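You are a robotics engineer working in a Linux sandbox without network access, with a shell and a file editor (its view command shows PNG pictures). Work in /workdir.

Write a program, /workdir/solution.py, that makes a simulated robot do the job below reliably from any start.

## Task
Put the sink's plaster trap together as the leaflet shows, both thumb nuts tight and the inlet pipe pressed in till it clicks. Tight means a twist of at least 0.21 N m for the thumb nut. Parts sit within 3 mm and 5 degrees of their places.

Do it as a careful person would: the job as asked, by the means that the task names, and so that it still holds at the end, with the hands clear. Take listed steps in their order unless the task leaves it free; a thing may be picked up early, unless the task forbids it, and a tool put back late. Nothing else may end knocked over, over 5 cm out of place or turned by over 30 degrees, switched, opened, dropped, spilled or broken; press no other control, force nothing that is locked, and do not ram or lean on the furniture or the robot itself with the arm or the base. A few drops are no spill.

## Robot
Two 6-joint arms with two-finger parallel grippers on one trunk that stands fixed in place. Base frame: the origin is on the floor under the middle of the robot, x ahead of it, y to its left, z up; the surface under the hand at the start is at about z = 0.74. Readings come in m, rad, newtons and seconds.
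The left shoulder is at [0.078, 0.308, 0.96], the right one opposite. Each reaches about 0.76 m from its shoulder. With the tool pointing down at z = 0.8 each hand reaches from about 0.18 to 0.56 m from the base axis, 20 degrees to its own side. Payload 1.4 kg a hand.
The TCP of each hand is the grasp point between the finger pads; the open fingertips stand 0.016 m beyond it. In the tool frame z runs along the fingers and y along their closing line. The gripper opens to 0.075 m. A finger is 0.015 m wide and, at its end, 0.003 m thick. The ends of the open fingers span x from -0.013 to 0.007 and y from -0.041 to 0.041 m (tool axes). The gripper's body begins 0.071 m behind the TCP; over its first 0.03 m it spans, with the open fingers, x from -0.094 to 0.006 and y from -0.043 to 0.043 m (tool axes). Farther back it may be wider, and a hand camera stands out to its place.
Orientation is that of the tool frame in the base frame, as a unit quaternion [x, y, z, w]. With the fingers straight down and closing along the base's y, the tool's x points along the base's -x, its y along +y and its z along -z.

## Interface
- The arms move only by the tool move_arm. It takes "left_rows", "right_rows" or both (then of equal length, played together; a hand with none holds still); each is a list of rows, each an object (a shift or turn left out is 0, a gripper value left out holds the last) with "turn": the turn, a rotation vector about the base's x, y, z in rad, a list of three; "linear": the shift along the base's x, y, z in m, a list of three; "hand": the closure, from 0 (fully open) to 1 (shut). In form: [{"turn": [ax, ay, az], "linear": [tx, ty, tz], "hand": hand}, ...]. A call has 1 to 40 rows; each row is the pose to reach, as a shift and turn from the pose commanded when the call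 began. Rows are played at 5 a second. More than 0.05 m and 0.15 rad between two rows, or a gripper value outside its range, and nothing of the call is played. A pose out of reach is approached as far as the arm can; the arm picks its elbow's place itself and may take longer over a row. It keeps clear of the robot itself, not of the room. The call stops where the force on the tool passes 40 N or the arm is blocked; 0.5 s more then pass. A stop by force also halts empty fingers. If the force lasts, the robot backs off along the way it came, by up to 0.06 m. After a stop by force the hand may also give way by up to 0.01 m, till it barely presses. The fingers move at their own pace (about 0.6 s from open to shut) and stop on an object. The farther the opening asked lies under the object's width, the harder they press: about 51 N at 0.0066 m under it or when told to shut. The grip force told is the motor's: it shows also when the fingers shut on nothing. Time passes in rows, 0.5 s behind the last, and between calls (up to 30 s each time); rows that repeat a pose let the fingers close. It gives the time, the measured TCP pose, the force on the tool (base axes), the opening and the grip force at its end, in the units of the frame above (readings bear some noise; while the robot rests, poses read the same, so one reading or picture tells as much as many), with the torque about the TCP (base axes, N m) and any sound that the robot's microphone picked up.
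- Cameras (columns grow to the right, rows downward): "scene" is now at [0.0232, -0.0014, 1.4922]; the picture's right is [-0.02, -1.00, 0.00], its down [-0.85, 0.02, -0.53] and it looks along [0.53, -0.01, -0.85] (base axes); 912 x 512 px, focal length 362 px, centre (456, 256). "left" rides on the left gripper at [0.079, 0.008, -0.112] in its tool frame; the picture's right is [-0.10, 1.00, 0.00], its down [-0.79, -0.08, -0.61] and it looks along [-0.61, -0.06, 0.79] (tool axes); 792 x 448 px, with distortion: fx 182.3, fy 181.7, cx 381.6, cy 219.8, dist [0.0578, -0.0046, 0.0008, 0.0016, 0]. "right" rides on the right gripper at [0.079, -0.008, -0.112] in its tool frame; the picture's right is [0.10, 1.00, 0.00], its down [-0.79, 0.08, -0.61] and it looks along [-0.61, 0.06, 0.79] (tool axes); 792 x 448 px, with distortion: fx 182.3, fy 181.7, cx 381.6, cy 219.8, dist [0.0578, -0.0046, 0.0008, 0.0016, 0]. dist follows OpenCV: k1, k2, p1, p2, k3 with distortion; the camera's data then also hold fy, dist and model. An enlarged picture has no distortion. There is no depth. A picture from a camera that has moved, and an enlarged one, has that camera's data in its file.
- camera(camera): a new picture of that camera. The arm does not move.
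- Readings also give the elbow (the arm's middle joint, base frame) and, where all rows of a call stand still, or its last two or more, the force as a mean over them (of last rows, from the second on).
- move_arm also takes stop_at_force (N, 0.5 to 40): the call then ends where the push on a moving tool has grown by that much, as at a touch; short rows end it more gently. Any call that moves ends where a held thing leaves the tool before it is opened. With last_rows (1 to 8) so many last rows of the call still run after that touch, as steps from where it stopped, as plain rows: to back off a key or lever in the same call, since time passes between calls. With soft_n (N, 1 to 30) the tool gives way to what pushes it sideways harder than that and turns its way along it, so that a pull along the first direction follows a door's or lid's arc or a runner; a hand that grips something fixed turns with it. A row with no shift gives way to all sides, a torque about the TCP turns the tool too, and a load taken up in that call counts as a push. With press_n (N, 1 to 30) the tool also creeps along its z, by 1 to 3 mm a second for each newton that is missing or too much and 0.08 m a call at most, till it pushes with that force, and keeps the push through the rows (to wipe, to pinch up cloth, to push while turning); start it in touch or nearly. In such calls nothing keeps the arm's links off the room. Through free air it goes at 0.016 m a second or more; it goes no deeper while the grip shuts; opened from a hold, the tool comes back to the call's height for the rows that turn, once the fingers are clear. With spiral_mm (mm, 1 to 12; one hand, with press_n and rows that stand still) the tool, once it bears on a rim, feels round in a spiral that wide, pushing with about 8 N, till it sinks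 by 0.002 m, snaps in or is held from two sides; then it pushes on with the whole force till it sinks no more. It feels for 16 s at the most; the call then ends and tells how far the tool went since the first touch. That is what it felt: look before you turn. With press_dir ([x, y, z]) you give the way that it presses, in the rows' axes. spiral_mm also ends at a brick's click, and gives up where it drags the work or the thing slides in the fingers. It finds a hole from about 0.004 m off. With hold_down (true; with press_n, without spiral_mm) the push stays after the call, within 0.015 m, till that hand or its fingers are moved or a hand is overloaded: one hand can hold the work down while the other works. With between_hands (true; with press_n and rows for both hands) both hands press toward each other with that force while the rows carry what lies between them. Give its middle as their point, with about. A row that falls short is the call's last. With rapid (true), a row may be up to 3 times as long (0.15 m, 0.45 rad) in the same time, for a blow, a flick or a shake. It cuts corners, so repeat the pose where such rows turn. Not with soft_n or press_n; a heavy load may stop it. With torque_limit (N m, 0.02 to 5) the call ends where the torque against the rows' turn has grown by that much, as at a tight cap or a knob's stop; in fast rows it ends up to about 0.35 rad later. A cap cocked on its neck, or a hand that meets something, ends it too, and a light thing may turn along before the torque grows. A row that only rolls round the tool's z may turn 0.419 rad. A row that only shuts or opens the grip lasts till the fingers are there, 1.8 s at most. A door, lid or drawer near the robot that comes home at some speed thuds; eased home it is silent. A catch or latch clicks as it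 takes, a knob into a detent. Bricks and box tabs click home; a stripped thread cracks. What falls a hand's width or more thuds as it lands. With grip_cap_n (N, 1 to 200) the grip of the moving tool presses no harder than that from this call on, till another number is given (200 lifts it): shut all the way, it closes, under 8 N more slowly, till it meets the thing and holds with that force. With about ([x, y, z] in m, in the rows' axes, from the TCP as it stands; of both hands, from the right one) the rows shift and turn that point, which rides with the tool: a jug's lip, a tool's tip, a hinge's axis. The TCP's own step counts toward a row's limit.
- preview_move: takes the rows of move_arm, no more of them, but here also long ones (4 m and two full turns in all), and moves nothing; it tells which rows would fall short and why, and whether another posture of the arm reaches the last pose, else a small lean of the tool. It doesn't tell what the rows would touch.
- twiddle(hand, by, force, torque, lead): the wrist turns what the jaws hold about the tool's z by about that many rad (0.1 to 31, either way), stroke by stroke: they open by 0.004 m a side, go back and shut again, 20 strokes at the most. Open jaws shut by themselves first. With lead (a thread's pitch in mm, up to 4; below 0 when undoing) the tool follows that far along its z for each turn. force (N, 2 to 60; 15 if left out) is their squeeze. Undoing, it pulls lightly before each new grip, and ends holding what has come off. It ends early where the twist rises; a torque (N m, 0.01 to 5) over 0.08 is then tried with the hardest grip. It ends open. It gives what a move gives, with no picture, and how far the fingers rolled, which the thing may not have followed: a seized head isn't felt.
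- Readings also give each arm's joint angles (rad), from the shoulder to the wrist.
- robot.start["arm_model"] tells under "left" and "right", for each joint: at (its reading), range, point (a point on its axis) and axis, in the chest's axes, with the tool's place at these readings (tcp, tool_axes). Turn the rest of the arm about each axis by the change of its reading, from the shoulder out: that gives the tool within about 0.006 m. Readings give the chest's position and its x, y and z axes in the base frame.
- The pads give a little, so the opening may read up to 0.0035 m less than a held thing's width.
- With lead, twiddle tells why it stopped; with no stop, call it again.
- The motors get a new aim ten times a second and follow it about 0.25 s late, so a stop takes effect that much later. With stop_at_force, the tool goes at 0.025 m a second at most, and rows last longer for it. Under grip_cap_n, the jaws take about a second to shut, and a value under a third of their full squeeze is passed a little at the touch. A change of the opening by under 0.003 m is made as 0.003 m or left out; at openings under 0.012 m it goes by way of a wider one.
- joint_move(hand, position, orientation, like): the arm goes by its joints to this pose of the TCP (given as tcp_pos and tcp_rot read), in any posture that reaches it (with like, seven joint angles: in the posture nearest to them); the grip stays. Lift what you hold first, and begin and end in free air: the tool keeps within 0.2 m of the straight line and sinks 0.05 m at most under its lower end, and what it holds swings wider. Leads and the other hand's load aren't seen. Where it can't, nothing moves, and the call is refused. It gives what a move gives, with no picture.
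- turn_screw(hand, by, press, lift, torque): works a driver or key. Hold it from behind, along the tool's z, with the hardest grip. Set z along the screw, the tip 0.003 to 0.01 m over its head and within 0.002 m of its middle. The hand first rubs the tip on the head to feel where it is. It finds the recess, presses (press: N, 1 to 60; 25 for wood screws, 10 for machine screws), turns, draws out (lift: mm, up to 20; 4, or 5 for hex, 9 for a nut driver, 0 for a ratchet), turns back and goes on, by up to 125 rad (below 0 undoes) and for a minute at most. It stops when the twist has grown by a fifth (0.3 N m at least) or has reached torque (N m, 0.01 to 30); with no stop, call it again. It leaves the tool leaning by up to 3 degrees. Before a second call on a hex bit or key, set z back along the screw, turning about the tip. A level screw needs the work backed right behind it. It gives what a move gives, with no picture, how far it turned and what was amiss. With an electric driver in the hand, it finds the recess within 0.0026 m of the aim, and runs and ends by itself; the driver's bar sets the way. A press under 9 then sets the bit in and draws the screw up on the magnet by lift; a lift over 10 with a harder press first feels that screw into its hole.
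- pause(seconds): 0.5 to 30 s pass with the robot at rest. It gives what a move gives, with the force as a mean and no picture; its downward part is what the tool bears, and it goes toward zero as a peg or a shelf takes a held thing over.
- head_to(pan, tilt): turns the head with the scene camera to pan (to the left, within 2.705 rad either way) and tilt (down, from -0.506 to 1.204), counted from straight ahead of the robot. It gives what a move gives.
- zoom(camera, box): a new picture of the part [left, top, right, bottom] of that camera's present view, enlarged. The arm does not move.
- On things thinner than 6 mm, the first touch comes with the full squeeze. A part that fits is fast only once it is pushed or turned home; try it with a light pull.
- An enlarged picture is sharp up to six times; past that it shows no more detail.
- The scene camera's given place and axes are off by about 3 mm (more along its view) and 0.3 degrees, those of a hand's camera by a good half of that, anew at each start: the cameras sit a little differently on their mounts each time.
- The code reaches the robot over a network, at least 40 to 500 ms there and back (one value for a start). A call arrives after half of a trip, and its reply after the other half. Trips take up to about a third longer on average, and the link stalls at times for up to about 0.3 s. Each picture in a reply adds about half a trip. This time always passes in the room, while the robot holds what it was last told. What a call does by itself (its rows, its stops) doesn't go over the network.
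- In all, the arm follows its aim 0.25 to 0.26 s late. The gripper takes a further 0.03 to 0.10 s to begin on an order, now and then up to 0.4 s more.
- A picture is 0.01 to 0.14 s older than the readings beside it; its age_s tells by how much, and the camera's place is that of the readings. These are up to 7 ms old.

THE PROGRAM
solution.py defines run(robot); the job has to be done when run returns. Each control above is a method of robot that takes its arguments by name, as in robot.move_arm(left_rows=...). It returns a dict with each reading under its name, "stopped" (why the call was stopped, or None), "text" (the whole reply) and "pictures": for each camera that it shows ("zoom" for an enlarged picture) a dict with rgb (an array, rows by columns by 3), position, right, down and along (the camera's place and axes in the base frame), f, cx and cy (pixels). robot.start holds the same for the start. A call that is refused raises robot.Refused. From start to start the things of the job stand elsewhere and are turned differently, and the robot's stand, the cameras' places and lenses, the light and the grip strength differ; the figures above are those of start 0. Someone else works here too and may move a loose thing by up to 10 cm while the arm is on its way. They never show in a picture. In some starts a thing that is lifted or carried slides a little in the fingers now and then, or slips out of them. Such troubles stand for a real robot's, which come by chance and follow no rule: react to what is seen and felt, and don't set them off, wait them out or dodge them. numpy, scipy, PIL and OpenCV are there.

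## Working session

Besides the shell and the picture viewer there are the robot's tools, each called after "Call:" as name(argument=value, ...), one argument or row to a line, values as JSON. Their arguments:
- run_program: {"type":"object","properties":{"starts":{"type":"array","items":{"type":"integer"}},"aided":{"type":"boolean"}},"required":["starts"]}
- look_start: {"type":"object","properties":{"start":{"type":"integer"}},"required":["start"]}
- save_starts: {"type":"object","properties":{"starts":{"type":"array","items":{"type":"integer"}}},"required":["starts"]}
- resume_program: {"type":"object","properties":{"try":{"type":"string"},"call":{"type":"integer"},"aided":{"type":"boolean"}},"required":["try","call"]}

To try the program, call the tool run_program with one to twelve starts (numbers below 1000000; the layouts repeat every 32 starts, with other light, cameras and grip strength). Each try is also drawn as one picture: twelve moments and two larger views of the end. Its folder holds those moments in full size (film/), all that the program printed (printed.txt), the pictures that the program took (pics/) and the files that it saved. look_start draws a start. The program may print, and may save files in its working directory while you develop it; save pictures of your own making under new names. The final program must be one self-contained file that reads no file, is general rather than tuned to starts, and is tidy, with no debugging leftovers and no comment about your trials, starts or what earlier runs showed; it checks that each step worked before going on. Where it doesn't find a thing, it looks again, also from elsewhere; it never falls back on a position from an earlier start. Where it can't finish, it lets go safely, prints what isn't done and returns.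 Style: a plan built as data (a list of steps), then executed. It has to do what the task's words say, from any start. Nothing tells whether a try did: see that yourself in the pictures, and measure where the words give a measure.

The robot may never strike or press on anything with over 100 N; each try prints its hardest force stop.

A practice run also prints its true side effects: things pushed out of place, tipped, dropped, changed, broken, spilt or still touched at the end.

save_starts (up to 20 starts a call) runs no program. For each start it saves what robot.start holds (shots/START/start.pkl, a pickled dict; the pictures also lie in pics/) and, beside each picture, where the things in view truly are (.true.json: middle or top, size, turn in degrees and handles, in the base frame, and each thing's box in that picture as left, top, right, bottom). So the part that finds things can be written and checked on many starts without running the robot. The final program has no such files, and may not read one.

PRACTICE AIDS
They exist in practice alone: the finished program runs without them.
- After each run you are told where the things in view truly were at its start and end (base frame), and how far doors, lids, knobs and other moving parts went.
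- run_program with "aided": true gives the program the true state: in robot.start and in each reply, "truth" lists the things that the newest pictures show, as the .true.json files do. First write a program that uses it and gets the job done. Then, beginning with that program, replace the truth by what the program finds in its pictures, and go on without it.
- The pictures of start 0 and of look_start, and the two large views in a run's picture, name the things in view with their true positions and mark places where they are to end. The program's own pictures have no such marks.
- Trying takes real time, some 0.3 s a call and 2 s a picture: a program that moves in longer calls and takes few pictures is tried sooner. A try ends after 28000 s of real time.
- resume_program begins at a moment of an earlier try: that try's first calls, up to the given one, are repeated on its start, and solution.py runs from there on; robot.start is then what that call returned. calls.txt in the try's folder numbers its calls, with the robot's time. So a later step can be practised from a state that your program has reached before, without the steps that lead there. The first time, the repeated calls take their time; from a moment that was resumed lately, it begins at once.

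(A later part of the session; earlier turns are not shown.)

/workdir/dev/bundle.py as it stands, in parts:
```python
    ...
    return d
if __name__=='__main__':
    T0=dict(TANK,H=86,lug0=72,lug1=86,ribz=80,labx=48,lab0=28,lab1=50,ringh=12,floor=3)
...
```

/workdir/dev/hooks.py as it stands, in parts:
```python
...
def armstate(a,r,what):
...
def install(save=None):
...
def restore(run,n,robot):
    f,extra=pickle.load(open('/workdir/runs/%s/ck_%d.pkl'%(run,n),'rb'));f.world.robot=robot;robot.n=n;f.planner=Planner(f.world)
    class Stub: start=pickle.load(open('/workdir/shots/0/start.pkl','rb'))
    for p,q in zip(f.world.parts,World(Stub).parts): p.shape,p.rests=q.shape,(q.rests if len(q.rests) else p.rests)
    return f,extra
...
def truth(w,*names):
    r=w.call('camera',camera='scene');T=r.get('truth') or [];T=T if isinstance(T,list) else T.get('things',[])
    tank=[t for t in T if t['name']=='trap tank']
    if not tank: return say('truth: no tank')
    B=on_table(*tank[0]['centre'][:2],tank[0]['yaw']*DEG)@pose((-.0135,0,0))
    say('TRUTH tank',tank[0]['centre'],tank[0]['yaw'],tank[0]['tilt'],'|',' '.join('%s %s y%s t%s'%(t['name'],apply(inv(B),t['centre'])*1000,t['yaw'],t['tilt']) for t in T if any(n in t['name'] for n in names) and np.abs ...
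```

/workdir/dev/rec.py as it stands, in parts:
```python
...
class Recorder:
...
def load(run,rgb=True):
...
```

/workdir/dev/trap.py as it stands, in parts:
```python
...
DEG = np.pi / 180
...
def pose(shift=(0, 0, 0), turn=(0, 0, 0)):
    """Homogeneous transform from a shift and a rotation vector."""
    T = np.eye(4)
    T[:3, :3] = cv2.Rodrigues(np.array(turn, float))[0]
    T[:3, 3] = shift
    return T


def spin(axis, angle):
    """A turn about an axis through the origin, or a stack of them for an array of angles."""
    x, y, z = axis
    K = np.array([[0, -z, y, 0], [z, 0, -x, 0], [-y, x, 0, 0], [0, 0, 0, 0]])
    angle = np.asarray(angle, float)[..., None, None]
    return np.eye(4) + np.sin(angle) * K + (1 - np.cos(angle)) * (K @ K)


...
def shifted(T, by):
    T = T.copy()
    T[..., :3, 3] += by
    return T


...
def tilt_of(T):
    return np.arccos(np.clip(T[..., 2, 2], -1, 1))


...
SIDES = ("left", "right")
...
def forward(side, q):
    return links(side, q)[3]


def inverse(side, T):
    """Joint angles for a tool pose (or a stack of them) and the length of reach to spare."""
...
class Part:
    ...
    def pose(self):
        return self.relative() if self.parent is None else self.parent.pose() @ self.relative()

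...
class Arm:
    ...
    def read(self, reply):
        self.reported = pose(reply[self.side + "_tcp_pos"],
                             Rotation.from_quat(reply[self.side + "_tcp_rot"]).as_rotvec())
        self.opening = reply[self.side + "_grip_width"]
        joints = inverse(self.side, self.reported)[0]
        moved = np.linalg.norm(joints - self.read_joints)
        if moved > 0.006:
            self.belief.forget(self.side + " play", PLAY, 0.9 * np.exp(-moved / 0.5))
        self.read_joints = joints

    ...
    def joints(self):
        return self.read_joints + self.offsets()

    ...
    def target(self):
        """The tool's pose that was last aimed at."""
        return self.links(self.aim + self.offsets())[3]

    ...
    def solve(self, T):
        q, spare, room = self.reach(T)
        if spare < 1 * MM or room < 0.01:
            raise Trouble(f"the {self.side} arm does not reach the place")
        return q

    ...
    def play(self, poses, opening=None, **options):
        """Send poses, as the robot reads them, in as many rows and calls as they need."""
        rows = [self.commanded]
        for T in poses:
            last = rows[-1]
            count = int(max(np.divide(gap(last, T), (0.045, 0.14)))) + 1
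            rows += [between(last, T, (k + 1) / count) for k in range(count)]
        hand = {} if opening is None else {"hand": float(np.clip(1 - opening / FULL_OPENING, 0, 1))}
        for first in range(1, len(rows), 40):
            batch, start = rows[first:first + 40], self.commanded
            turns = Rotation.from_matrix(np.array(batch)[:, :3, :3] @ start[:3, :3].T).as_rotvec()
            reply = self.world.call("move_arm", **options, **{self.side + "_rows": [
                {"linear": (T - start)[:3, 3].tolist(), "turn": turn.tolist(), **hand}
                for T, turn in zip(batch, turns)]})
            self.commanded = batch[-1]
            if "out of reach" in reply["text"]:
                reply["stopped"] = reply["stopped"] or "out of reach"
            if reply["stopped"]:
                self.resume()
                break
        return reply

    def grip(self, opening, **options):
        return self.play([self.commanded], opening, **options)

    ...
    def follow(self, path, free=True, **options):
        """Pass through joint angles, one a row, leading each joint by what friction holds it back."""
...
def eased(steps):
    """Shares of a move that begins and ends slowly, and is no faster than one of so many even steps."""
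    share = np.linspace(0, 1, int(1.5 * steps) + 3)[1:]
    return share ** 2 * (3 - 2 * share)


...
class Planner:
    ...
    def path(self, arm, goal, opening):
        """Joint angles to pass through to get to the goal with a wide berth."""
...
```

```bash
cd /workdir; cat dev/hooks.py dev/rec.py dev/lg.py dev/tplan.py dev/tstock.py dev/fake.py dev/build.py dev/replay.py; ls runs
```

```text
"""Development logging and overlays, patched onto trap.py."""
import sys,time,pickle,os,numpy as np,cv2,trap
from trap import *
from PIL import Image
np.set_printoptions(precision=1,suppress=True,linewidth=170)
KEEP={'dir':None,'depth':0}
def short(T): return '(%.1f %.1f %.1f y%.1f t%.1f)'%(*(T[:3,3]*1000),yaw_of(T)/DEG,tilt_of(T)/DEG)
def say(*a): print('  '*KEEP['depth']+' '.join(map(str,a)))
def overlay(view,items,path):
    im=np.clip(view.rgb,0,255).astype(np.uint8).copy()
    for pixels,col in items:
        for u in pixels:
            if abs(u).max()<3000: cv2.circle(im,(int(u[0]*16),int(u[1]*16)),14,col,-1,cv2.LINE_AA,4)
    Image.fromarray(im).save(path,quality=88)
def show(h,tank):
    if h is None: return 'NONE'
    t=h.part.pose()@h.take;g=(h.goal if h.step is None else tank.pose()@h.goal);gt=g@inv(h.held)
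    return '%s %s take%s q%s spare %.0f -> %s %s q%s spare %.0f'%(h.arm.side,h.part.name,short(t@spin(Y,np.pi)),h.arm.reach(t)[0]/DEG//1,h.arm.reach(t)[1]*1000,'seat' if h.step else 'spot',short(g),h.arm.reach(gt)[0]/DEG//1,h.arm.reach(gt)[1]*1000)
def wrap(cls,name,before=None,after=None):
    if not hasattr(cls,name): return
    f=getattr(cls,name)
    def g(self,*a,**k):
        if before: say(before(self,*a,**k));KEEP['depth']+=1
        try: r=f(self,*a,**k)
        except Trouble as e:
            if not getattr(e,'told',0): say('TROUBLE',name,e);e.told=1
            raise
        finally: KEEP['depth']-=bool(before)
        if after:
            m=after(self,r,*a,**k)
            if m: say(m)
        return r
    setattr(cls,name,g)
def armstate(a,r,what):
    n=getattr(a.world.robot,'n',0);s='%s #%d %s at %s err %s'%(what,n,a.side[0],a.pose()[:3,3]*1000,(a.pose()-a.target())[:3,3]*1000)
    if r: s+=' F %s w %.1f'%(np.array(r[a.side+'_wrist_force']),a.opening*1000)+(' STOP '+r['stopped'] if r['stopped'] else '')
    if r and r.get('heard'): s+=' sound '+str(r['heard'])
    w=a.world
    if a.held and a.held is not w.tank and w.tank.local is not None and a.held.local is not None:
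        T=inv(w.tank.pose())@a.held.pose()
        if np.abs(T[:2,3]).max()<.1: s+=' in tank '+short(T)
    return s
def install(save=None):
    KEEP['dir']=save
    fit0=World.fit;pic0=World.picture
    def picture(self,*a,**k):
        v=pic0(self,*a,**k);v.n=getattr(self.robot,'n',0);v.items=[];return v
    def fit(self,view,part):
        pred=self.prediction(view,part)[0]();f=fit0(self,view,part)
        if f is None: say('. #%d %s %s: none'%(getattr(view,'n',0),view.camera,part.name));return f
        if KEEP['dir'] and hasattr(view,'n'):
            solids=[c.cell_contents for c in self.hider(view,[part]).__closure__][0]
            names={id(p.shape):p.name for p in self.parts}
            pickle.dump(dict(n=view.n,part=part.name,camera=view.camera,pred=pred,C=f.C,support=f.support,cov=1.5*self.belief.uncertainty(*self.prediction(view,part))+np.diag(spread(.3,.15)**2),cam=self.camera_pose(view.camera,view.reported),solids=[(names.get(id(sh)) or (sh.boxes,sh.tubes),T) for sh,T in solids]),open(KEEP['dir']+'/fits.pkl','ab'))
        m=part.shape.middle;d=(apply(f.C,m)-apply(pred,m))@self.camera_pose(view.camera,view.reported)[:3,:3].T
        say('. #%d %s %s: sup %.2f shown %.2f d %s r %.1f'%(getattr(view,'n',0),view.camera,part.name,f.support,f.shown,d*1000,part.shape.turn_between(pred,f.C)/DEG))
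        if KEEP['dir'] and hasattr(view,'items'):
            view.items=[i for i in view.items if i[2] is not part]+[(edge_model(view,part.shape,f.C,self.hider(view,[part]))[0],(255,0,255) if f.support>SEEN else (255,0,0),part)]
            overlay(view,[i[:2] for i in view.items],'%s/o%04d.jpg'%(KEEP['dir'],view.n))
        return f
    World.fit=fit;World.picture=picture
    for name in('go','slide','shake','grip'): wrap(Arm,name,after=lambda s,r,*a,name=name,**k:armstate(s,r,name))
    if not hasattr(trap,'Fitter'): return
    for name in('take','lift','seat','set_down','drag','release','survey','enter','screw','press','recover','inspect','hold_tank','start_thread','tighten','aim'): wrap(Fitter,name,before=lambda s,*a,name=name,**k:name.upper())
    wrap(Fitter,'make',before=lambda s,h:'HOP '+show(h,s.tank))
    wrap(Fitter,'survey',after=lambda s,r,a:'offsets %s base %s'%(a.offsets()/DEG,a.belief['base']/spread(1,1)))
    wrap(World,'take_stock',before=lambda s,*a:'STOCK',after=lambda s,r,*a:'known '+' '.join(p.name+short(p.pose()) for p in s.known())+' clutter %d'%len(s.clutter))
def checkpoint(f,extra=None):
    r=f.world.robot;f.world.robot=None;pickle.dump((f,extra),open('ck_%d.pkl'%r.n,'wb'));f.world.robot=r;say('CHECKPOINT',r.n)
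def restore(run,n,robot):
    f,extra=pickle.load(open('/workdir/runs/%s/ck_%d.pkl'%(run,n),'rb'));f.world.robot=robot;robot.n=n;f.planner=Planner(f.world)
    class Stub: start=pickle.load(open('/workdir/shots/0/start.pkl','rb'))
    for p,q in zip(f.world.parts,World(Stub).parts): p.shape,p.rests=q.shape,(q.rests if len(q.rests) else p.rests)
    return f,extra
def fits(run,folder=None):
    """The dumped fits of a run, each with its view() and hidden()."""
    import rec
    class Stub: start=pickle.load(open('/workdir/shots/0/start.pkl','rb'))
    shapes={p.name:p.shape for p in World(Stub).parts};L=rec.load('/workdir/runs/'+run)
    first=len(open('/workdir/runs/'+run+'/calls.txt').readlines())-(len(L)-1);out=[];f=open((folder or '/workdir/runs/'+run+'/ov')+'/fits.pkl','rb')
    while True:
        try: d=pickle.load(f)
        except EOFError: return out
        def solid(x):
            if isinstance(x,str): return shapes[x]
            s=Shape();s.boxes,s.tubes=x;return s
        d['shape']=shapes[d['part']]
        d['view']=lambda d=d:View(d['camera'],list(rec.filled(L[d['n']-first][2])['pictures'].values())[0])
        d['hidden']=lambda points,d=d:np.any([solid(x).hides(apply(T,points),T[:3,3]) for x,T in d['solids']],0)
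        out.append(d)
def truth(w,*names):
    r=w.call('camera',camera='scene');T=r.get('truth') or [];T=T if isinstance(T,list) else T.get('things',[])
    tank=[t for t in T if t['name']=='trap tank']
    if not tank: return say('truth: no tank')
    B=on_table(*tank[0]['centre'][:2],tank[0]['yaw']*DEG)@pose((-.0135,0,0))
    say('TRUTH tank',tank[0]['centre'],tank[0]['yaw'],tank[0]['tilt'],'|',' '.join('%s %s y%s t%s'%(t['name'],apply(inv(B),t['centre'])*1000,t['yaw'],t['tilt']) for t in T if any(n in t['name'] for n in names) and np.abs(apply(inv(B),t['centre'])[:2]).max()<.1))
"""Recording and replaying proxies for the robot."""
import pickle,glob,os,numpy as np
from PIL import Image
def strip(r):
    r=dict(r)
    if r.get('pictures'): r['pictures']={k:{a:b for a,b in p.items() if a!='rgb'} for k,p in r['pictures'].items()}
    return r
class Recorder:
    def __init__(s,robot):
        s.robot=robot;s.start=robot.start;s.Refused=robot.Refused;s.f=open('rec.pkl','wb');s.n=0
        pickle.dump(('start',{},strip(robot.start)),s.f)
    def __getattr__(s,name):
        def call(**kw):
            try: r=getattr(s.robot,name)(**kw)
            except s.Refused as e:
                pickle.dump((name,kw,{'refused':str(e)}),s.f);s.f.flush();s.n+=1;raise
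            pickle.dump((name,kw,strip(r)),s.f);s.f.flush();s.n+=1
            return r
        return call
def load(run,rgb=True):
    out=[];f=open(run+'/rec.pkl','rb')
    while True:
        try: out.append(pickle.load(f))
        except EOFError: break
    files=[f for f in sorted(glob.glob(run+'/pics/*.png'),key=lambda f:int(os.path.basename(f).split('_')[0])) if '/000_' not in f]
    need=[p for n,kw,r in out[1:] for p in (r.get('pictures') or {}).values()]
    for p,f in zip(need[::-1],files[::-1]): p['file']=f
    return out
def rgb(p): return np.array(Image.open(p['file']).convert('RGB'))
def filled(r):
    r=dict(r)
    if r.get('pictures'): r['pictures']={k:dict(p,rgb=rgb(p)) if 'file' in p else p for k,p in r['pictures'].items()}
    return r
class Replay:
    """Serves the recorded replies in order; raises StopIteration where the calls part."""
    Refused=RuntimeError
    def __init__(s,run):
        s.L=load('/workdir/runs/'+run);s.k=0;s.n=0;s.start=dict(s.L[0][2])
        if s.start.get('pictures'): s.start['pictures']={c:dict(p,rgb=np.zeros((512,912,3) if c in('scene','zoom') else (448,792,3),np.uint8)) for c,p in s.start['pictures'].items()}
    def __getattr__(s,name):
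        def call(**kw):
            s.k+=1;s.n+=1
            if s.k>=len(s.L) or s.L[s.k][0]!=name: raise StopIteration('%d: %s'%(s.n,name))
            return filled(s.L[s.k][2])
        return call
"""lg.py run [from-call [to-call]] [-v]: the log, without the routine lines"""
import sys,re,glob
args=[a for a in sys.argv[1:] if a[0]!='-'];verbose='-v' in sys.argv;brief='-b' in sys.argv
for path in sorted(glob.glob('/workdir/runs/'+args[0]+'*/log.txt')):
    print('==',path.split('/')[-2]);n=0;lo=int(args[1]) if len(args)>1 else 0;hi=int(args[2]) if len(args)>2 else 1e9;sect=''
    for l in open(path):
        l=l.rstrip();m=re.search(r'#(\d+)|CHECKPOINT (\d+)',l);s=l.strip()
        if m: n=int(m.group(1) or m.group(2))
        if not lo<=n<=hi: continue
        if re.fullmatch('[A-Z_]+',s): sect=s
        if not verbose:
            if s.startswith(('known','offsets')) or re.fullmatch('[A-Z_]+',s): continue
            if s.startswith('. #'):
                m=re.search(r'sup (\S+) shown (\S+) d \[(.*)\] r (\S+)',s)
                if not m or brief or (float(m.group(1))>.35 and max(abs(float(x)) for x in m.group(3).split())<5): continue
            elif s.startswith(('go','slide','grip','shake')) and 'STOP' not in s and 'ound' not in s and (brief or sect not in('SEAT','ENTER','SCREW','PRESS','TIGHTEN','START_THREAD')): continue
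            if s.startswith('HOP'): s=re.sub(r' q\[[^\]]*\]','',s)
            if s.startswith('CHECK'): print('ck',n,end='  ');continue
        print(re.sub(r' +',' ',s if not verbose else l).replace('[ ','[')[:200 if not s.startswith('known') else 600])
import os;os.environ['OMP_NUM_THREADS']='1'
import sys,time,pickle
from trap import *
import hooks
from hooks import short
def show(h):
    if h is None: return 'NONE'
    t=h.part.pose()@h.take;g=(h.goal if h.step is None else P.tank.pose()@h.goal);gt=g@inv(h.held)
    return '%s %s take%s q%s spare %.0f -> %s %s q%s spare %.0f'%(h.arm.side,h.part.name,short(t@spin(Y,np.pi)),h.arm.reach(t)[0]/DEG//1,h.arm.reach(t)[1]*1000,'seat' if h.step else 'spot',short(g),h.arm.reach(gt)[0]/DEG//1,h.arm.reach(gt)[1]*1000)
for run in sys.argv[1:]:
    w=pickle.load(open('/tmp/'+run+'.pkl','rb'));P=Planner(w);steps=assembly(w);print('==',run,'tank',short(w.tank.pose()),'lid',short(w.lid.pose()))
    for a in w.arms.values(): a.read_joints=PARK.copy()
    k=n=0
    while k<len(steps) and n<25:
        n+=1;s=steps[k];t=time.time()
        if s.part.local is None: print('  missing',s.part.name);k+=1;continue
        d=P.drag(steps[k:])
        if d:
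            h,blk,swept=d
            if blk: print('  want',short(h.goal),'blockers',[b.name for b in blk]);h=P.route([x for x in steps if x.part is blk[0]][0],h.goal,swept)
        else: h=P.route(s)
        print('  %.1fs'%(time.time()-t),show(h))
        if h is None: k+=1;continue
        if h.step: h.part.put(w.tank.pose()@s.seat,spread(1,1),w.tank);k+=1
        else: h.part.put(h.goal,loose(1,1))
import os;os.environ['OMP_NUM_THREADS']='1'
import sys,time,pickle,io,contextlib
from trap import *
import hooks,fake
from PIL import Image
hooks.install()
for run in sys.argv[1:]:
    f=fake.Fake('/workdir/runs/'+run);w=World(f);t=time.time();buf=io.StringIO()
    with contextlib.redirect_stdout(buf):
        w.turn_head(0,1);w.take_stock()
    open('/tmp/'+run+'.txt','w').write(buf.getvalue())
    print(run,'%.0fs'%(time.time()-t),'missing',[p.name for p in w.parts if p.local is None],'table',w.table[1].ravel()*1000,'clutter',len(w.clutter),'leaflet',w.leaflet.local is not None and hooks.short(w.leaflet.pose()))
    v=w.overview();C=inv(w.camera_pose('scene',v.reported));fr,(lo,hi)=w.table
    ring=np.vstack([np.linspace(a,b,80) for a,b in(([*lo,0],[lo[0],hi[1],0]),([*lo,0],[hi[0],lo[1],0]),([*hi,0],[lo[0],hi[1],0]),([*hi,0],[hi[0],lo[1],0]))])
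    hooks.overlay(v,[(v.outline(p.shape,C@p.pose(),.006)[1],(255,0,255)) for p in w.known()]+[(v.pixels(C@fr,ring),(0,255,0)),(v.pixels(C,w.clutter),(0,0,255))],'/tmp/'+run+'.jpg')
    w.robot=None;pickle.dump(w,open('/tmp/'+run+'.pkl','wb'))
"""A stand-in robot that serves crops of one logged overview, for testing the finding offline."""
import numpy as np,cv2,rec
class Fake:
    Refused=RuntimeError
    def __init__(s,run):
        L=rec.load(run);s.n=0
        pics=[(n,rec.filled(r)) for n,k,r in L[1:] if r.get('pictures')]
        s.wide=[r for n,r in pics if n=='camera'][0];s.over=[r for n,r in pics if n=='zoom'][0];s.truth=s.over.get('truth')
        s.start=dict([r for n,k,r in L if 't' in r][-1]);s.start['pictures']={c:dict(p,rgb=np.zeros((512,912,3) if c=='scene' else (448,792,3),np.uint8)) for c,p in L[0][2]['pictures'].items()}
    def head_to(s,**k): return s.start
    def camera(s,camera): s.n+=1;return s.wide
    def zoom(s,camera,box):
        s.n+=1;w=s.wide['pictures']['scene'];o=s.over['pictures']['zoom'];k=912/(box[2]-box[0])
        p=dict(w,f=w['f']*k,cx=(w['cx']-box[0])*k,cy=(w['cy']-box[1])*k)
        def warp(q,mode):
            a=p['f']/q['f'];M=np.array([[a,0,p['cx']-.5-a*(q['cx']-.5)],[0,a,p['cy']-.5-a*(q['cy']-.5)]])
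            return cv2.warpAffine(q['rgb'],M,(912,512),flags=cv2.INTER_CUBIC),cv2.warpAffine(np.ones((512,912),np.float32),M,(912,512))
        a,_=warp(w,0);b,m=warp(o,0);p['rgb']=np.where(m[...,None]>.99,b,a)
        return {'pictures':{'zoom':p}}
"""build.py [dev]: concatenates src/*.py into /workdir/dev/trap.py; with 'final' also into solution.py"""
import glob,sys
text='\n\n'.join(open(f).read().rstrip('\n')+'\n' for f in sorted(glob.glob('/workdir/src/*.py')))
open('/workdir/dev/trap.py','w').write(text)
if 'final' in sys.argv: open('/workdir/solution.py','w').write(text)
print(len(text.splitlines()),'lines')
"""replay.py run: runs the present solution.py against the recorded replies, in /tmp/rp"""
import sys,os,shutil,runpy;sys.path.insert(0,'/workdir/dev')
import rec
shutil.rmtree('/tmp/rp',ignore_errors=True);os.mkdir('/tmp/rp');os.chdir('/tmp/rp')
runpy.run_path('/workdir/solution.py')['run'](rec.Replay(sys.argv[1]))
001_start0
003_start0
004_start0
005_start12
005_start6
005_start9
006_start9
007_start12
008_start9
009_start1
009_start11
009_start13
009_start2
009_start3
009_start5
009_start7
009_start8
010_start2
011_start2
012_start2
012_start9
013_start2
014_start1
015_start1
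016_start1
017_start1
018_start1
019_start1
020_start1
021_start1
```

```bash
cd /workdir; ls pics runs/021_start1 runs/021_start1/film start0/pics; python3 dev/lg.py 021 280 | tail -50
```

```text
pics:

runs/021_start1:
calls.txt
ck_212.pkl
ck_219.pkl
ck_226.pkl
ck_233.pkl
ck_240.pkl
ck_247.pkl
ck_254.pkl
ck_261.pkl
ck_268.pkl
ck_275.pkl
ck_282.pkl
ck_289.pkl
ck_293.pkl
film
film.png
log.txt
ov
pics
printed.txt
rec.pkl
solution.py

runs/021_start1/film:
00_404s.png
01_415s.png
02_478s.png
03_520s.png
04_583s.png
05_625s.png
06_657s.png
07_659s.png
08_664s.png
09_667s.png
10_671s.png
11_672s.png

start0/pics:
000_left.json
000_left.png
000_right.json
000_right.png
000_scene.json
000_scene.png
== 021_start1
ck 282  roll #283 r at [279.9 -36.3 849.1] err [-1.8 1.2 1.4] F [2. 4.7 0.8] w 25.0 tq -0.45 0.24 0.05 636.0
roll #285 r at [284.7 -40.5 848.6] err [1.1 -0.3 -1.7] F [1.8 2.2 -0.2] w 40.0 tq -0.05 0.01 -0.02 643.3
nut (0.2 -63.9 89.4 y150.0 t0.7) tool (3.2 -59.2 108.4 y-175.5 t0.4) q6 -31
TRUTH tank [0.348, -0.062, 0.792] -102.0 0 | thumb nut [0.3 -63.1 97. ] y26.0 t0
ck 289  roll #290 r at [283.8 -36.6 849.3] err [0. 0. 0.] F [-1.5 -1.8 -0.5] w 26.2 STOP stopped in row 16 (right hand): the torque grew by the amount asked; the commanded pose is now the measured one tq 0.34
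. #291 right lid: sup 0.08 shown 0.42 d [-0.9 1.3 -2.7] r 0.9
. #291 right lid: sup 0.06 shown 0.33 d [-0.8 1. 3.1] r 3.2
. #291 right tank: sup 0.07 shown 0.19 d [-0. -0.6 -0.6] r 0.5
nut (0.2 -63.9 88.7 y150.0 t0.6) tool (1.0 -65.6 109.1 y118.4 t1.0) q6 30
TRUTH tank [0.336, -0.084, 0.792] -127.0 0 | thumb nut [0.2 -63.8 97. ] y-42.0 t0
still #293 r at [282.7 -36.5 849.5] err [-0. 0.3 -0. ] F [-0.4 -0.5 -0.7] w 26.2 tq 0.12 -0.06 0.00
ck 293  nudge #294 r at [283.6 -36.6 849.7] err [0.8 0.2 0.2] F [3.4 2.2 0.7] w 26.2 tq -0.02 0.00 0.23 behind [-0. -0.2 0.4 -0.1 0.1 1.5]
TRUTH tank [0.336, -0.084, 0.792] -128.0 0 | thumb nut [1.4 -64.1 97. ] y-43.0 t0
nudge #296 r at [283.5 -35.6 849.7] err [0.6 1.2 0.2] F [2. 0.3 1.1] w 26.2 tq 0.00 0.05 0.19 behind [-0.2 -0.4 0.6 -0.2 0.1 1.7]
TRUTH tank [0.334, -0.084, 0.792] -129.0 0 | thumb nut [0.4 -63.3 97. ] y-44.0 t0
nudge #298 r at [283.8 -34.9 849.5] err [0.7 1.8 0. ] F [1.8 2.5 1.1] w 26.2 tq -0.04 0.12 0.20 behind [-0.3 -0.4 0.8 -0.1 -0. 2. ]
TRUTH tank [0.333, -0.085, 0.792] -131.0 0 | thumb nut [0.5 -64.3 97. ] y-46.0 t0
nudge #300 r at [284.3 -34.7 849.5] err [1.1 1.9 0. ] F [1.6 2.3 1. ] w 26.2 tq -0.11 -0.01 0.21 behind [-0.2 -0.6 1. -0.3 0. 1.7]
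TRUTH tank [0.331, -0.086, 0.792] -133.0 0 | thumb nut [0.7 -63.9 97. ] y-48.0 t0
nudge #302 r at [284.7 -35. 849.6] err [1.5 1.6 0.1] F [2.6 3.3 2.5] w 26.2 tq -0.12 0.06 0.19 behind [-0.2 -0.5 0.8 -0.1 -0.1 1.8]
TRUTH tank [0.33, -0.088, 0.792] -135.0 0 | thumb nut [0.1 -64.3 97. ] y-50.0 t0
nudge #304 r at [285.2 -35.2 849.5] err [1.9 1.4 0.1] F [3.8 3.4 2. ] w 26.2 tq -0.25 0.07 0.23 behind [-0.1 -0.6 1.1 -0.3 -0.2 1.9]
TRUTH tank [0.328, -0.089, 0.792] -136.0 0 | thumb nut [-0.2 -63.2 97. ] y-52.0 t0
nudge #306 r at [284.5 -34.7 849.5] err [1.2 1.9 0.1] F [2.5 2.9 1.2] w 26.2 tq -0.02 -0.01 0.23 behind [-0.3 -0.6 1. -0.2 -0.3 1.8]
TRUTH tank [0.326, -0.09, 0.792] -138.0 0 | thumb nut [-0.1 -64.4 97. ] y-54.0 t0
nudge #308 r at [284.4 -36.1 849.5] err [1. 0.5 0.1] F [1.1 0.7 1.3] w 26.2 tq -0.01 0.03 0.20 behind [-0.2 -0.4 0.7 -0.1 -0.3 2. ]
TRUTH tank [0.324, -0.092, 0.792] -140.0 0 | thumb nut [0.6 -63.6 97. ] y-56.0 t0
nudge #310 r at [284.8 -36.4 849.6] err [1.3 0.2 0.2] F [3. 2.6 1.3] w 26.2 tq -0.15 0.05 0.21 behind [-0. -0.4 0.8 -0.2 -0.2 1.7]
TRUTH tank [0.322, -0.094, 0.792] -142.0 0 | thumb nut [-0.8 -63.7 97. ] y-58.0 t0
nudge #312 r at [285. -37. 849.4] err [1.5 -0.4 -0. ] F [3.2 2.7 1.9] w 26.2 tq -0.17 0.08 0.22 behind [0.1 -0.4 0.7 -0.1 -0.2 1.8]
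TRUTH tank [0.321, -0.096, 0.792] -144.0 0 | thumb nut [0.1 -64.4 97. ] y-60.0 t0
nudge #314 r at [285. -36.5 849.5] err [1.5 0.1 0.1] F [4. 4.1 -0.4] w 26.2 tq -0.35 0.04 0.14 behind [0. -0.4 0.8 -0.2 -0.2 1.6]
TRUTH tank [0.319, -0.096, 0.792] -146.0 0 | thumb nut [0.1 -64.6 97. ] y-63.0 t0
nudge #316 r at [284.3 -36.5 849.3] err [0.7 0.1 -0.1] F [3.3 3.6 -0.3] w 26.2 tq -0.22 0.03 0.10 behind [-0. -0.4 0.7 -0.2 -0.3 1.3]
TRUTH tank [0.318, -0.096, 0.792] -146.0 0 | thumb nut [0.1 -64.6 97. ] y-65.0 t0
```

View /workdir/start0/pics/000_scene.png

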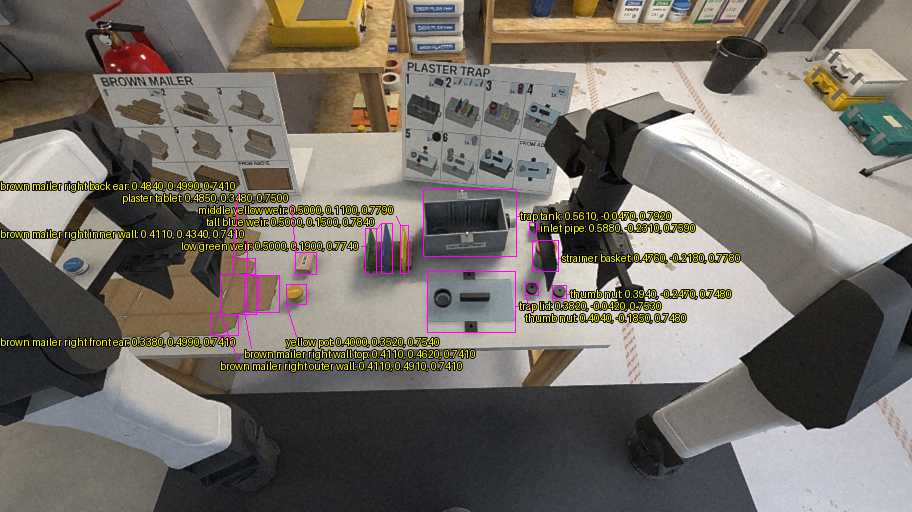

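```bash
cd /workdir/dev; cat > stiff.py <<'EOF'
import os;os.environ['OMP_NUM_THREADS']='1'
import sys,pickle,glob
from trap import *
import rec
np.set_printoptions(precision=2,suppress=True,linewidth=170)
def jac(side,q):
    T=forward(side,q);J=np.zeros((6,6))
    for j in range(6):
        U=forward(side,q+1e-6*np.eye(6)[j]);J[:3,j]=(U-T)[:3,3]/1e-6;J[3:,j]=Rotation.from_matrix(U[:3,:3]@T[:3,:3].T).as_rotvec()/1e-6
    return J
def rep(r,s): return pose(r[s+'_tcp_pos'],Rotation.from_quat(r[s+'_tcp_rot']).as_rotvec())
def data(run,cmd0=None):
    L=rec.load('/workdir/runs/'+run);cmd={s:rep(L[0][2],s) for s in SIDES};out=[]
    if cmd0: cmd.update(cmd0)
    for n,k,r in L[1:]:
        if n!='move_arm': continue
        for s in SIDES:
            if s+'_rows' not in k: continue
            row=k[s+'_rows'][-1];T=pose(turn=row['turn'])@cmd[s];T[:3,3]=cmd[s][:3,3]+row['linear'];cmd[s]=T
            if r['stopped'] or 'out of reach' in r['text']: cmd[s]=rep(r,s);continue
            q=inverse(s,rep(r,s))[0];tau=jac(s,q).T@np.r_[r[s+'_wrist_force'],r[s+'_torque']]
            out.append((s,inverse(s,T)[0]-q,tau,q))
    return out
if __name__=='__main__':
  for run in sys.argv[1:]:
    D=data(run)
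    for s in SIDES:
        d=[x for x in D if x[0]==s]
        if len(d)<5: continue
        B=np.array([x[1] for x in d]);Tq=np.array([x[2] for x in d])
        print(run,s,len(d))
        for j in range(6):
            A=np.c_[B[:,j],np.ones(len(B))];c=np.linalg.lstsq(A,Tq[:,j],rcond=None)[0];print('  j',j+1,'K %.1f off %.2f resid %.3f spread %.3f'%(-c[0],c[1],np.std(A@c-Tq[:,j]),np.std(Tq[:,j])),'behind range',B[:,j].min()/DEG//.1*.1,B[:,j].max()/DEG//.1*.1)
EOF
python3 stiff.py 014_start1 012_start9 012_start2
```

```text
014_start1 left 65
  j 1 K 34.8 off 0.02 resid 0.273 spread 0.287 behind range -0.4 0.30000000000000004
  j 2 K 24.0 off -0.04 resid 0.829 spread 0.893 behind range -1.7000000000000002 1.7000000000000002
  j 3 K 56.5 off -0.21 resid 0.949 spread 1.095 behind range -2.9000000000000004 0.8
  j 4 K -10.9 off 0.01 resid 0.805 spread 0.809 behind range -1.2000000000000002 1.6
  j 5 K -0.2 off -0.01 resid 0.106 spread 0.106 behind range -0.4 0.6000000000000001
  j 6 K 6.2 off 0.01 resid 0.097 spread 0.103 behind range -0.7000000000000001 0.8
014_start1 right 14
  j 1 K 72.2 off -0.02 resid 0.177 spread 0.362 behind range -0.30000000000000004 0.4
  j 2 K 26.4 off 0.02 resid 0.426 spread 0.508 behind range -1.0 0.8
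  j 3 K 43.6 off -0.03 resid 0.514 spread 0.630 behind range -0.7000000000000001 0.7000000000000001
  j 4 K 7.4 off -0.12 resid 0.492 spread 0.498 behind range -0.9 0.9
  j 5 K -11.2 off 0.02 resid 0.157 spread 0.166 behind range -0.7000000000000001 0.4
  j 6 K 2.6 off 0.02 resid 0.069 spread 0.070 behind range -0.7000000000000001 0.4
```

```bash
cd /workdir; cat > dev/head.py <<'EOF'
import os;os.environ['OMP_NUM_THREADS']='1'
import sys; sys.path.insert(0,'/workdir/dev')
from trap import *
import rec,hooks,time,traceback
EOF
cat dev/head.py - > solution.py <<'EOF'
RESUME=('021_start1',289)
def run(robot):
    sys.stdout=open('log.txt','w',buffering=1);os.mkdir('ov');hooks.install('ov');robot=rec.Recorder(robot)
    f,hop=hooks.restore(*RESUME,robot);w=f.world
    try:
        arm,part,step=hop.arm,hop.part,hop.step
        def tell(r,what):
            print(hooks.armstate(arm,r,what),'tq %.2f %.2f %.2f'%tuple(r['right_torque']),'behind',(inverse(arm.side,arm.commanded)[0]-arm.read_joints)/DEG,'tilt %.1f q6 %.0f'%(tilt_of(arm.pose()@spin(Y,np.pi))/DEG,arm.joints()[5]/DEG));hooks.truth(w,'nut')
        T0=arm.target()
        def tool(a,dz): return shifted(T0,Z*dz)@pose(-X*.001)@spin(Z,a*DEG)@pose(X*.001)
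        for dz in (-.008,-.016,-.024):
            tell(arm.follow([arm.solve(tool(0,dz))]*4,free=False),'press')
        for a in list(range(10,41,10))+list(range(44,125,4)):
            r=arm.follow([arm.solve(tool(a-k,dz)) for k in (3,2,1,0,0,0)],free=False);tell(r,'nudge %d'%a)
            if r['stopped'] or r['right_torque'][2]>1.3: break
    except Exception: traceback.print_exc(file=sys.stdout)
EOF
```

```text
(no output)
```

Call:
resume_program(
  try="021_start1",
  call=289,
  aided=true,
)

```text
start 1: the program ran to its end; ended at 702 s after 56 calls; force stops 0; side effects: trap nut1 is still touched; picture: runs/022_start1/film.png
truly, at the start (base frame, m): trap tank middle [0.559, -0.057, 0.792], turned -89.0 degrees; tall blue weir middle [0.5, 0.15, 0.784], turned -90.0 degrees; middle yellow weir middle [0.5, 0.11, 0.779], turned -90.0 degrees; low green weir middle [0.5, 0.19, 0.774], turned -90.0 degrees; strainer basket middle [0.543, -0.284, 0.778], turned 108.0 degrees; trap lid middle [0.381, -0.044, 0.753], turned -92.0 degrees; thumb nut middle [0.509, -0.204, 0.748], turned 101.0 degrees; thumb nut middle [0.312, -0.212, 0.748], turned 162.0 degrees; inlet pipe middle [0.631, -0.254, 0.759], turned 103.0 degrees; brown mailer right front ear middle [0.338, 0.499, 0.741], turned to -0.0 degrees (shut 90.0, open 0.0); yellow pot middle [0.4, 0.352, 0.754], turned -78.0 degrees; brown mailer right inner wall middle [0.411, 0.434, 0.741], turned to 0.0 degrees (shut 90.0, open 0.0); brown mailer right wall top middle [0.411, 0.462, 0.741], turned to 0.0 degrees (shut 90.0, open 0.0); brown mailer right outer wall middle [0.411, 0.491, 0.741], turned to -0.0 degrees (shut 90.0, open 0.0); plaster tablet middle [0.485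, 0.348, 0.75], turned -4.0 degrees; brown mailer front wall middle [0.337, 0.62, 0.741], turned to 0.0 degrees (shut 90.0, open 0.0)
truly, at the end (base frame, m): trap tank middle [0.335, -0.102, 0.795], turned -144.0 degrees; tall blue weir middle [0.369, -0.078, 0.785], turned -144.0 degrees; middle yellow weir middle [0.336, -0.103, 0.78], turned -144.0 degrees; low green weir middle [0.302, -0.127, 0.775], turned -144.0 degrees; strainer basket middle [0.396, -0.058, 0.785], turned 131.0 degrees; trap lid middle [0.343, -0.093, 0.84], turned -145.0 degrees; thumb nut middle [0.509, -0.204, 0.748], turned 101.0 degrees; thumb nut middle [0.307, -0.04, 0.836], turned -108.0 degrees; inlet pipe middle [0.631, -0.254, 0.759], turned 103.0 degrees; brown mailer right front ear middle [0.338, 0.499, 0.741], turned to -0.0 degrees (shut 90.0, open 0.0); brown mailer front wall middle [0.337, 0.62, 0.741], turned to 0.0 degrees (shut 90.0, open 0.0); yellow pot middle [0.4, 0.352, 0.754], turned -78.0 degrees; brown mailer right wall top middle [0.411, 0.462, 0.741], turned to 0.0 degrees (shut 90.0, open 0.0); brown mailer right inner wall middle [0.411, 0.434, 0.741], turned to 0.0 degrees (shut 90.0, open 0.0); brown mailer right outer wall middle [0.411, 0.491, 0.741], turned to -0.0 degrees (shut 90.0, open 0.0); brown mailer middle [0.411, 0.62, 0.741], turned -90.0 degrees
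truly, parts that move: brown mailer right front ear turns from 90 (shut) to 0 (open) degrees: -0 at the start, -0 to -0 on the way, -0 at the end; brown mailer right inner wall turns from 90 (shut) to 0 (open) degrees: 0 at the start, 0 to 0 on the way, 0 at the end; brown mailer right wall top turns from 90 (shut) to 0 (open) degrees: 0 at the start, 0 to 0 on the way, 0 at the end; brown mailer right outer wall turns from 90 (shut) to 0 (open) degrees: -0 at the start, -0 to -0 on the way, -0 at the end; brown mailer front wall turns from 90 (shut) to 0 (open) degrees: 0 at the start, 0 to 0 on the way, 0 at the end; brown mailer right back ear turns from 90 (shut) to 0 (open) degrees: 0 at the start, 0 to 0 on the way, 0 at the end
```

```bash
cd /workdir; cat runs/022*/log.txt | sed -e 's/ r at \[[^]]*\]//' -e 's/TRUTH tank//' -e 's/thumb nut//' | paste - - | tr -s ' '
```

```text
press #290 err [-0.8 0.2 6.8] F [1.8 1.9 6.3] w 26.2 tq 0.03 0.16 0.03 behind [ 0.1 0.9 1.5 -2.3 -0.3 0.1] tilt 0.3 q6 -30	 [0.349, -0.062, 0.792] -102.0 0 | [ 0.5 -64.1 97. ] y26.0 t0
press #292 err [-0.8 0.2 14.5] F [ 2.1 2.8 11.5] w 26.2 tq 0.10 0.18 0.03 behind [ 0.1 1.6 2.3 -3.8 -0.3 0.1] tilt 0.3 q6 -30	 [0.349, -0.062, 0.792] -102.0 0 | [ 0.5 -64.1 97. ] y25.0 t0
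press #294 err [-0.7 -0. 22. ] F [ 2.1 2.3 15.7] w 26.2 tq -0.01 0.20 0.04 behind [ 0.1 2.5 2.8 -5.1 -0.3 0.2] tilt 0.3 q6 -30	 [0.349, -0.062, 0.792] -102.0 0 | [ 0.5 -64.1 97. ] y25.0 t0
nudge 10 #296 err [ 0.1 -1. 22. ] F [-0.7 -2.1 11.2] w 26.2 tq 0.00 0.17 0.09 behind [-0.4 2.8 1.5 -3.7 -0.4 1. ] tilt 0.4 q6 -22	 [0.348, -0.062, 0.792] -102.0 0 | [ 0.5 -64.1 97. ] y16.0 t0
nudge 20 #298 err [-0.4 -0.9 21.9] F [-0.7 -1.7 11.3] w 26.2 tq 0.05 0.11 0.15 behind [-0.4 2.8 1.4 -3.6 -0.2 1.4] tilt 0.3 q6 -13	 [0.348, -0.062, 0.792] -102.0 0 | [ 0.5 -64.1 97. ] y7.0 t0
nudge 30 #300 err [-0.2 -0.8 21.8] F [ 0. 0.1 12.7] w 26.2 tq 0.00 0.02 0.11 behind [-0.3 2.7 1.5 -3.7 0. 1.3] tilt 0.2 q6 -4	 [0.349, -0.062, 0.792] -102.0 0 | [ 0.5 -64.1 97. ] y-4.0 t0
nudge 40 #302 err [-0.4 -0.5 21.9] F [-1.4 -0.9 12.8] w 26.2 tq 0.05 -0.06 0.12 behind [-0.4 2.6 1.6 -3.7 0.1 1.5] tilt 0.2 q6 4	 [0.349, -0.062, 0.792] -102.0 0 | [ 0.5 -64.1 97. ] y-14.0 t0
nudge 44 #304 err [-0.6 -0.4 21.9] F [ 0.4 0.4 10.9] w 26.2 tq -0.02 -0.13 0.17 behind [-0.4 2.3 2.1 -4. 0.2 1.4] tilt 0.1 q6 8	 [0.349, -0.062, 0.792] -102.0 0 | [ 0.5 -64.1 97. ] y-18.0 t0
nudge 48 #306 err [-0.6 -0.4 22.1] F [-0.1 3.1 10. ] w 26.2 tq -0.16 -0.23 0.19 behind [-0.4 2.1 2.2 -3.9 0.1 1.6] tilt 0.4 q6 11	 [0.348, -0.062, 0.792] -102.0 0 | [ 0.3 -63.1 97. ] y-22.0 t0
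nudge 52 #308 err [-0.7 -0.1 21.9] F [ 0.8 1.7 11.3] w 25.9 tq -0.09 -0.21 0.18 behind [-0.5 1.9 1.9 -3.9 0. 1.6] tilt 0.7 q6 15	 [0.348, -0.062, 0.792] -102.0 0 | [ 0.3 -63.1 97. ] y-26.0 t0
nudge 56 #310 err [-0.8 0. 21.7] F [-0.9 1.6 9.6] w 25.9 tq -0.11 -0.24 0.19 behind [-0.5 2. 1.7 -3.8 0. 1.5] tilt 0.8 q6 19	 [0.348, -0.062, 0.792] -102.0 0 | [ 0.5 -64.1 97. ] y-31.0 t0
nudge 60 #312 err [-1.2 -0.1 21.5] F [ 0.7 1.9 11.6] w 25.6 tq -0.35 -0.08 0.16 behind [-0.6 2. 1.7 -3.8 0.1 1.7] tilt 0.8 q6 22	 [0.348, -0.062, 0.792] -102.0 0 | [ 0.5 -64.1 97. ] y-37.0 t0
nudge 64 #314 err [-0.9 -0. 21.2] F [ 1.2 1.8 15.3] w 25.6 tq -0.22 0.07 0.29 behind [-0.5 1.9 1.8 -3.8 0.2 1.9] tilt 0.7 q6 25	 [0.348, -0.063, 0.792] -102.0 0 | [ -0.4 -64.3 97. ] y-43.0 t0
nudge 68 #316 err [-1.1 0. 21.1] F [ 0. 1.2 11.1] w 25.3 tq -0.37 -0.05 0.25 behind [-0.4 1.9 1.7 -3.8 0.4 1.8] tilt 0.8 q6 29	 [0.347, -0.063, 0.792] -103.0 0 | [ -0.5 -63.8 97. ] y-49.0 t0
nudge 72 #318 err [-2. 1. 21.] F [-1.4 0.5 6.9] w 25.3 tq -0.23 -0.03 0.24 behind [-0.6 1.9 1.7 -3.7 0.5 1.8] tilt 0.8 q6 33	 [0.346, -0.063, 0.792] -104.0 0 | [ -0.4 -64.3 97. ] y-53.0 t0
nudge 76 #320 err [-2.8 1.6 20.6] F [1.5 1. 9.2] w 25.0 tq -0.26 0.10 0.22 behind [-0.6 1.7 1.9 -3.9 0.7 1.7] tilt 0.8 q6 36	 [0.344, -0.063, 0.792] -104.0 0 | [ -0.6 -63.3 97. ] y-58.0 t0
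nudge 80 #322 err [-3.7 2.3 20.4] F [ 0. 2.6 10.8] w 25.3 tq -0.29 -0.26 0.27 behind [-0.6 2. 1.3 -3.3 1. 1.5] tilt 1.2 q6 40	 [0.343, -0.063, 0.792] -105.0 0 | [ -0.5 -63.8 97. ] y-62.0 t0
nudge 84 #324 err [-2.6 3.4 20. ] F [-0.6 1.2 10.8] w 25.3 tq -0.46 0.23 0.24 behind [-0.6 1.7 1.7 -3.3 1.2 1.5] tilt 1.4 q6 44	 [0.343, -0.063, 0.792] -107.0 0 | [ -0.4 -63.9 97. ] y-66.0 t0
nudge 88 #326 err [-1.1 4.7 19.9] F [-0.6 2.2 7.4] w 25.3 tq -0.16 -0.62 0.26 behind [-0.6 1.7 1.8 -3. 1.1 1.6] tilt 1.7 q6 48	 [0.343, -0.064, 0.792] -109.0 0 | [ -0.4 -64. 97. ] y-70.0 t0
nudge 92 #328 err [ 0.4 5.3 19.9] F [ 3.4 3.9 10.4] w 25.3 tq -0.64 0.19 0.26 behind [-0.5 1.6 2. -2.9 1.1 1.8] tilt 1.8 q6 51	 [0.343, -0.066, 0.792] -112.0 0 | [ 0.4 -63.6 97. ] y-74.0 t0
nudge 96 #330 err [ 2.3 5. 19.3] F [3.1 2.9 9.5] w 25.3 tq -0.68 0.31 0.30 behind [-0.4 1.5 2. -2.6 0.8 2. ] tilt 2.0 q6 55	 [0.344, -0.069, 0.792] -115.0 0 | [ 0.6 -64.5 97. ] y-78.0 t0
nudge 100 #332 err [ 6. 3.6 19.2] F [ 4.4 3.2 10.2] w 25.3 tq -0.69 0.47 0.21 behind [ 0. 1.4 2.2 -2.5 0.4 1.6] tilt 2.0 q6 59	 [0.345, -0.076, 0.792] -120.0 1 | [ -0.1 -64.4 97. ] y-83.0 t1
nudge 104 #334 err [ 8.5 2.1 19.2] F [4.2 2.3 9.8] w 25.3 tq -0.78 0.50 0.25 behind [ 0.2 1.7 1.9 -2.1 -0.2 1.7] tilt 2.5 q6 62	 [0.345, -0.081, 0.793] -124.0 1 | [ 0.8 -65.2 97. ] y-87.0 t1
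nudge 108 #336 err [10.2 2. 19. ] F [4.2 1.7 9.5] w 25.3 tq -0.53 0.29 0.35 behind [ 0.1 1.3 2.5 -2.4 -0.8 2.3] tilt 2.6 q6 66	 [0.345, -0.085, 0.794] -127.0 2 | [ 0. -65.2 96. ] y-90.0 t2
nudge 112 #338 err [11.9 0.2 18.9] F [4.9 2.1 9.8] w 25.3 tq -0.79 0.52 0.26 behind [ 0.3 1.6 2.2 -2. -1.2 1.9] tilt 3.0 q6 70	 [0.343, -0.091, 0.794] -132.0 2 | [ 0.1 -65.9 97. ] y-95.0 t2
nudge 116 #340 err [13.7 -0.9 18.6] F [ 3.8 -0.5 9.6] w 25.3 tq -0.59 0.39 0.26 behind [ 0.4 1.5 2.4 -2.2 -1.6 1.6] tilt 3.2 q6 74	 [0.341, -0.095, 0.794] -136.0 3 | [ -0.2 -66. 96. ] y-99.0 t3
nudge 120 #342 err [14.3 -2.4 18.8] F [ 4.9 1.1 10.5] w 25.3 tq -0.78 0.45 0.29 behind [ 0.6 1.8 2. -1.8 -1.8 2.2] tilt 3.5 q6 77	 [0.338, -0.099, 0.795] -140.0 3 | [ -0.6 -66.5 96. ] y-103.0 t3
nudge 124 #344 err [15. -2.9 18.3] F [ 4.5 -0.3 10.4] w 25.3 tq -0.68 0.50 0.33 behind [ 0.6 1.8 2. -1.9 -2.1 1.7] tilt 3.6 q6 82	 [0.335, -0.102, 0.795] -144.0 3 | [ -0.3 -66.6 96. ] y-108.0 t3
```

```bash
cd /workdir; cat dev/head.py - > solution.py <<'EOF'
RESUME=('021_start1',289)
from stiff import jac
K=np.array([80,80,80,10,10,10.])
def run(robot):
    sys.stdout=open('log.txt','w',buffering=1);os.mkdir('ov');hooks.install('ov');robot=rec.Recorder(robot)
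    f,hop=hooks.restore(*RESUME,robot);w=f.world
    try:
        arm,part,step=hop.arm,hop.part,hop.step
        def tell(r,what):
            print(hooks.armstate(arm,r,what),'tq %.2f %.2f %.2f'%tuple(r['right_torque']),'behind',(inverse(arm.side,arm.commanded)[0]-arm.read_joints)/DEG,'tilt %.1f q6 %.0f'%(tilt_of(arm.pose()@spin(Y,np.pi))/DEG,arm.joints()[5]/DEG));hooks.truth(w,'nut')
        T0=arm.target()
        def tool(a): return T0@pose(-X*.001)@spin(Z,a*DEG)@pose(X*.001)
        def joints(a,F=0):
            q=arm.solve(tool(a));return q+jac(arm.side,q).T@np.r_[0,0,-F,0,0,0]/K
        tell(arm.follow([joints(a) for a in 50*eased(8)],free=False),'first')
        arm.grip(.04);arm.follow([joints(a) for a in 50-55*eased(8)],free=False);arm.grip(0);print()
        for F in (7,14,20):
            tell(arm.follow([joints(-5,F)]*4,free=False),'press')
        for a in list(range(5,90,6)):
            r=arm.follow([joints(a-k,F) for k in (4,2,1,0,0,0)],free=False);tell(r,'nudge %d'%a)
            if r['stopped'] or r['right_torque'][2]>1.3: break
    except Exception: traceback.print_exc(file=sys.stdout)
EOF
```

```text
(no output)
```

Call:
resume_program(
  try="021_start1",
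  call=289,
  aided=true,
)

```text
start 1: the program ran to its end; ended at 691 s after 41 calls; force stops 0; side effects: trap nut1 is still touched; picture: runs/023_start1/film.png
truly, at the start (base frame, m): trap tank middle [0.559, -0.057, 0.792], turned -89.0 degrees; tall blue weir middle [0.5, 0.15, 0.784], turned -90.0 degrees; middle yellow weir middle [0.5, 0.11, 0.779], turned -90.0 degrees; low green weir middle [0.5, 0.19, 0.774], turned -90.0 degrees; strainer basket middle [0.543, -0.284, 0.778], turned 108.0 degrees; trap lid middle [0.381, -0.044, 0.753], turned -92.0 degrees; thumb nut middle [0.509, -0.204, 0.748], turned 101.0 degrees; thumb nut middle [0.312, -0.212, 0.748], turned 162.0 degrees; inlet pipe middle [0.631, -0.254, 0.759], turned 103.0 degrees; brown mailer right front ear middle [0.338, 0.499, 0.741], turned to -0.0 degrees (shut 90.0, open 0.0); yellow pot middle [0.4, 0.352, 0.754], turned -78.0 degrees; brown mailer right inner wall middle [0.411, 0.434, 0.741], turned to 0.0 degrees (shut 90.0, open 0.0); brown mailer right wall top middle [0.411, 0.462, 0.741], turned to 0.0 degrees (shut 90.0, open 0.0); brown mailer right outer wall middle [0.411, 0.491, 0.741], turned to -0.0 degrees (shut 90.0, open 0.0); plaster tablet middle [0.485, 0.348, 0.75], turned -4.0 degrees; brown mailer front wall middle [0.337, 0.62, 0.741], turned to 0.0 degrees (shut 90.0, open 0.0)
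truly, at the end (base frame, m): trap tank middle [0.314, -0.105, 0.792], turned -160.0 degrees; tall blue weir middle [0.353, -0.09, 0.782], turned -160.0 degrees; middle yellow weir middle [0.314, -0.104, 0.777], turned -160.0 degrees; low green weir middle [0.276, -0.119, 0.772], turned -160.0 degrees; strainer basket middle [0.385, -0.079, 0.782], turned 115.0 degrees; trap lid middle [0.326, -0.1, 0.838], turned -160.0 degrees; thumb nut middle [0.509, -0.204, 0.748], turned 101.0 degrees; thumb nut middle [0.305, -0.04, 0.837], turned -116.0 degrees; inlet pipe middle [0.631, -0.254, 0.759], turned 103.0 degrees; brown mailer right front ear middle [0.338, 0.499, 0.741], turned to -0.0 degrees (shut 90.0, open 0.0); brown mailer front wall middle [0.337, 0.62, 0.741], turned to 0.0 degrees (shut 90.0, open 0.0); yellow pot middle [0.4, 0.352, 0.754], turned -78.0 degrees; brown mailer right wall top middle [0.411, 0.462, 0.741], turned to 0.0 degrees (shut 90.0, open 0.0); brown mailer right inner wall middle [0.411, 0.434, 0.741], turned to 0.0 degrees (shut 90.0, open 0.0); brown mailer right outer wall middle [0.411, 0.491, 0.741], turned to -0.0 degrees (shut 90.0, open 0.0); brown mailer middle [0.411, 0.62, 0.741], turned -90.0 degrees
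truly, parts that move: brown mailer right front ear turns from 90 (shut) to 0 (open) degrees: -0 at the start, -0 to -0 on the way, -0 at the end; brown mailer right inner wall turns from 90 (shut) to 0 (open) degrees: 0 at the start, 0 to 0 on the way, 0 at the end; brown mailer right wall top turns from 90 (shut) to 0 (open) degrees: 0 at the start, 0 to 0 on the way, 0 at the end; brown mailer right outer wall turns from 90 (shut) to 0 (open) degrees: -0 at the start, -0 to -0 on the way, -0 at the end; brown mailer front wall turns from 90 (shut) to 0 (open) degrees: 0 at the start, 0 to 0 on the way, 0 at the end; brown mailer right back ear turns from 90 (shut) to 0 (open) degrees: 0 at the start, 0 to 0 on the way, 0 at the end
```

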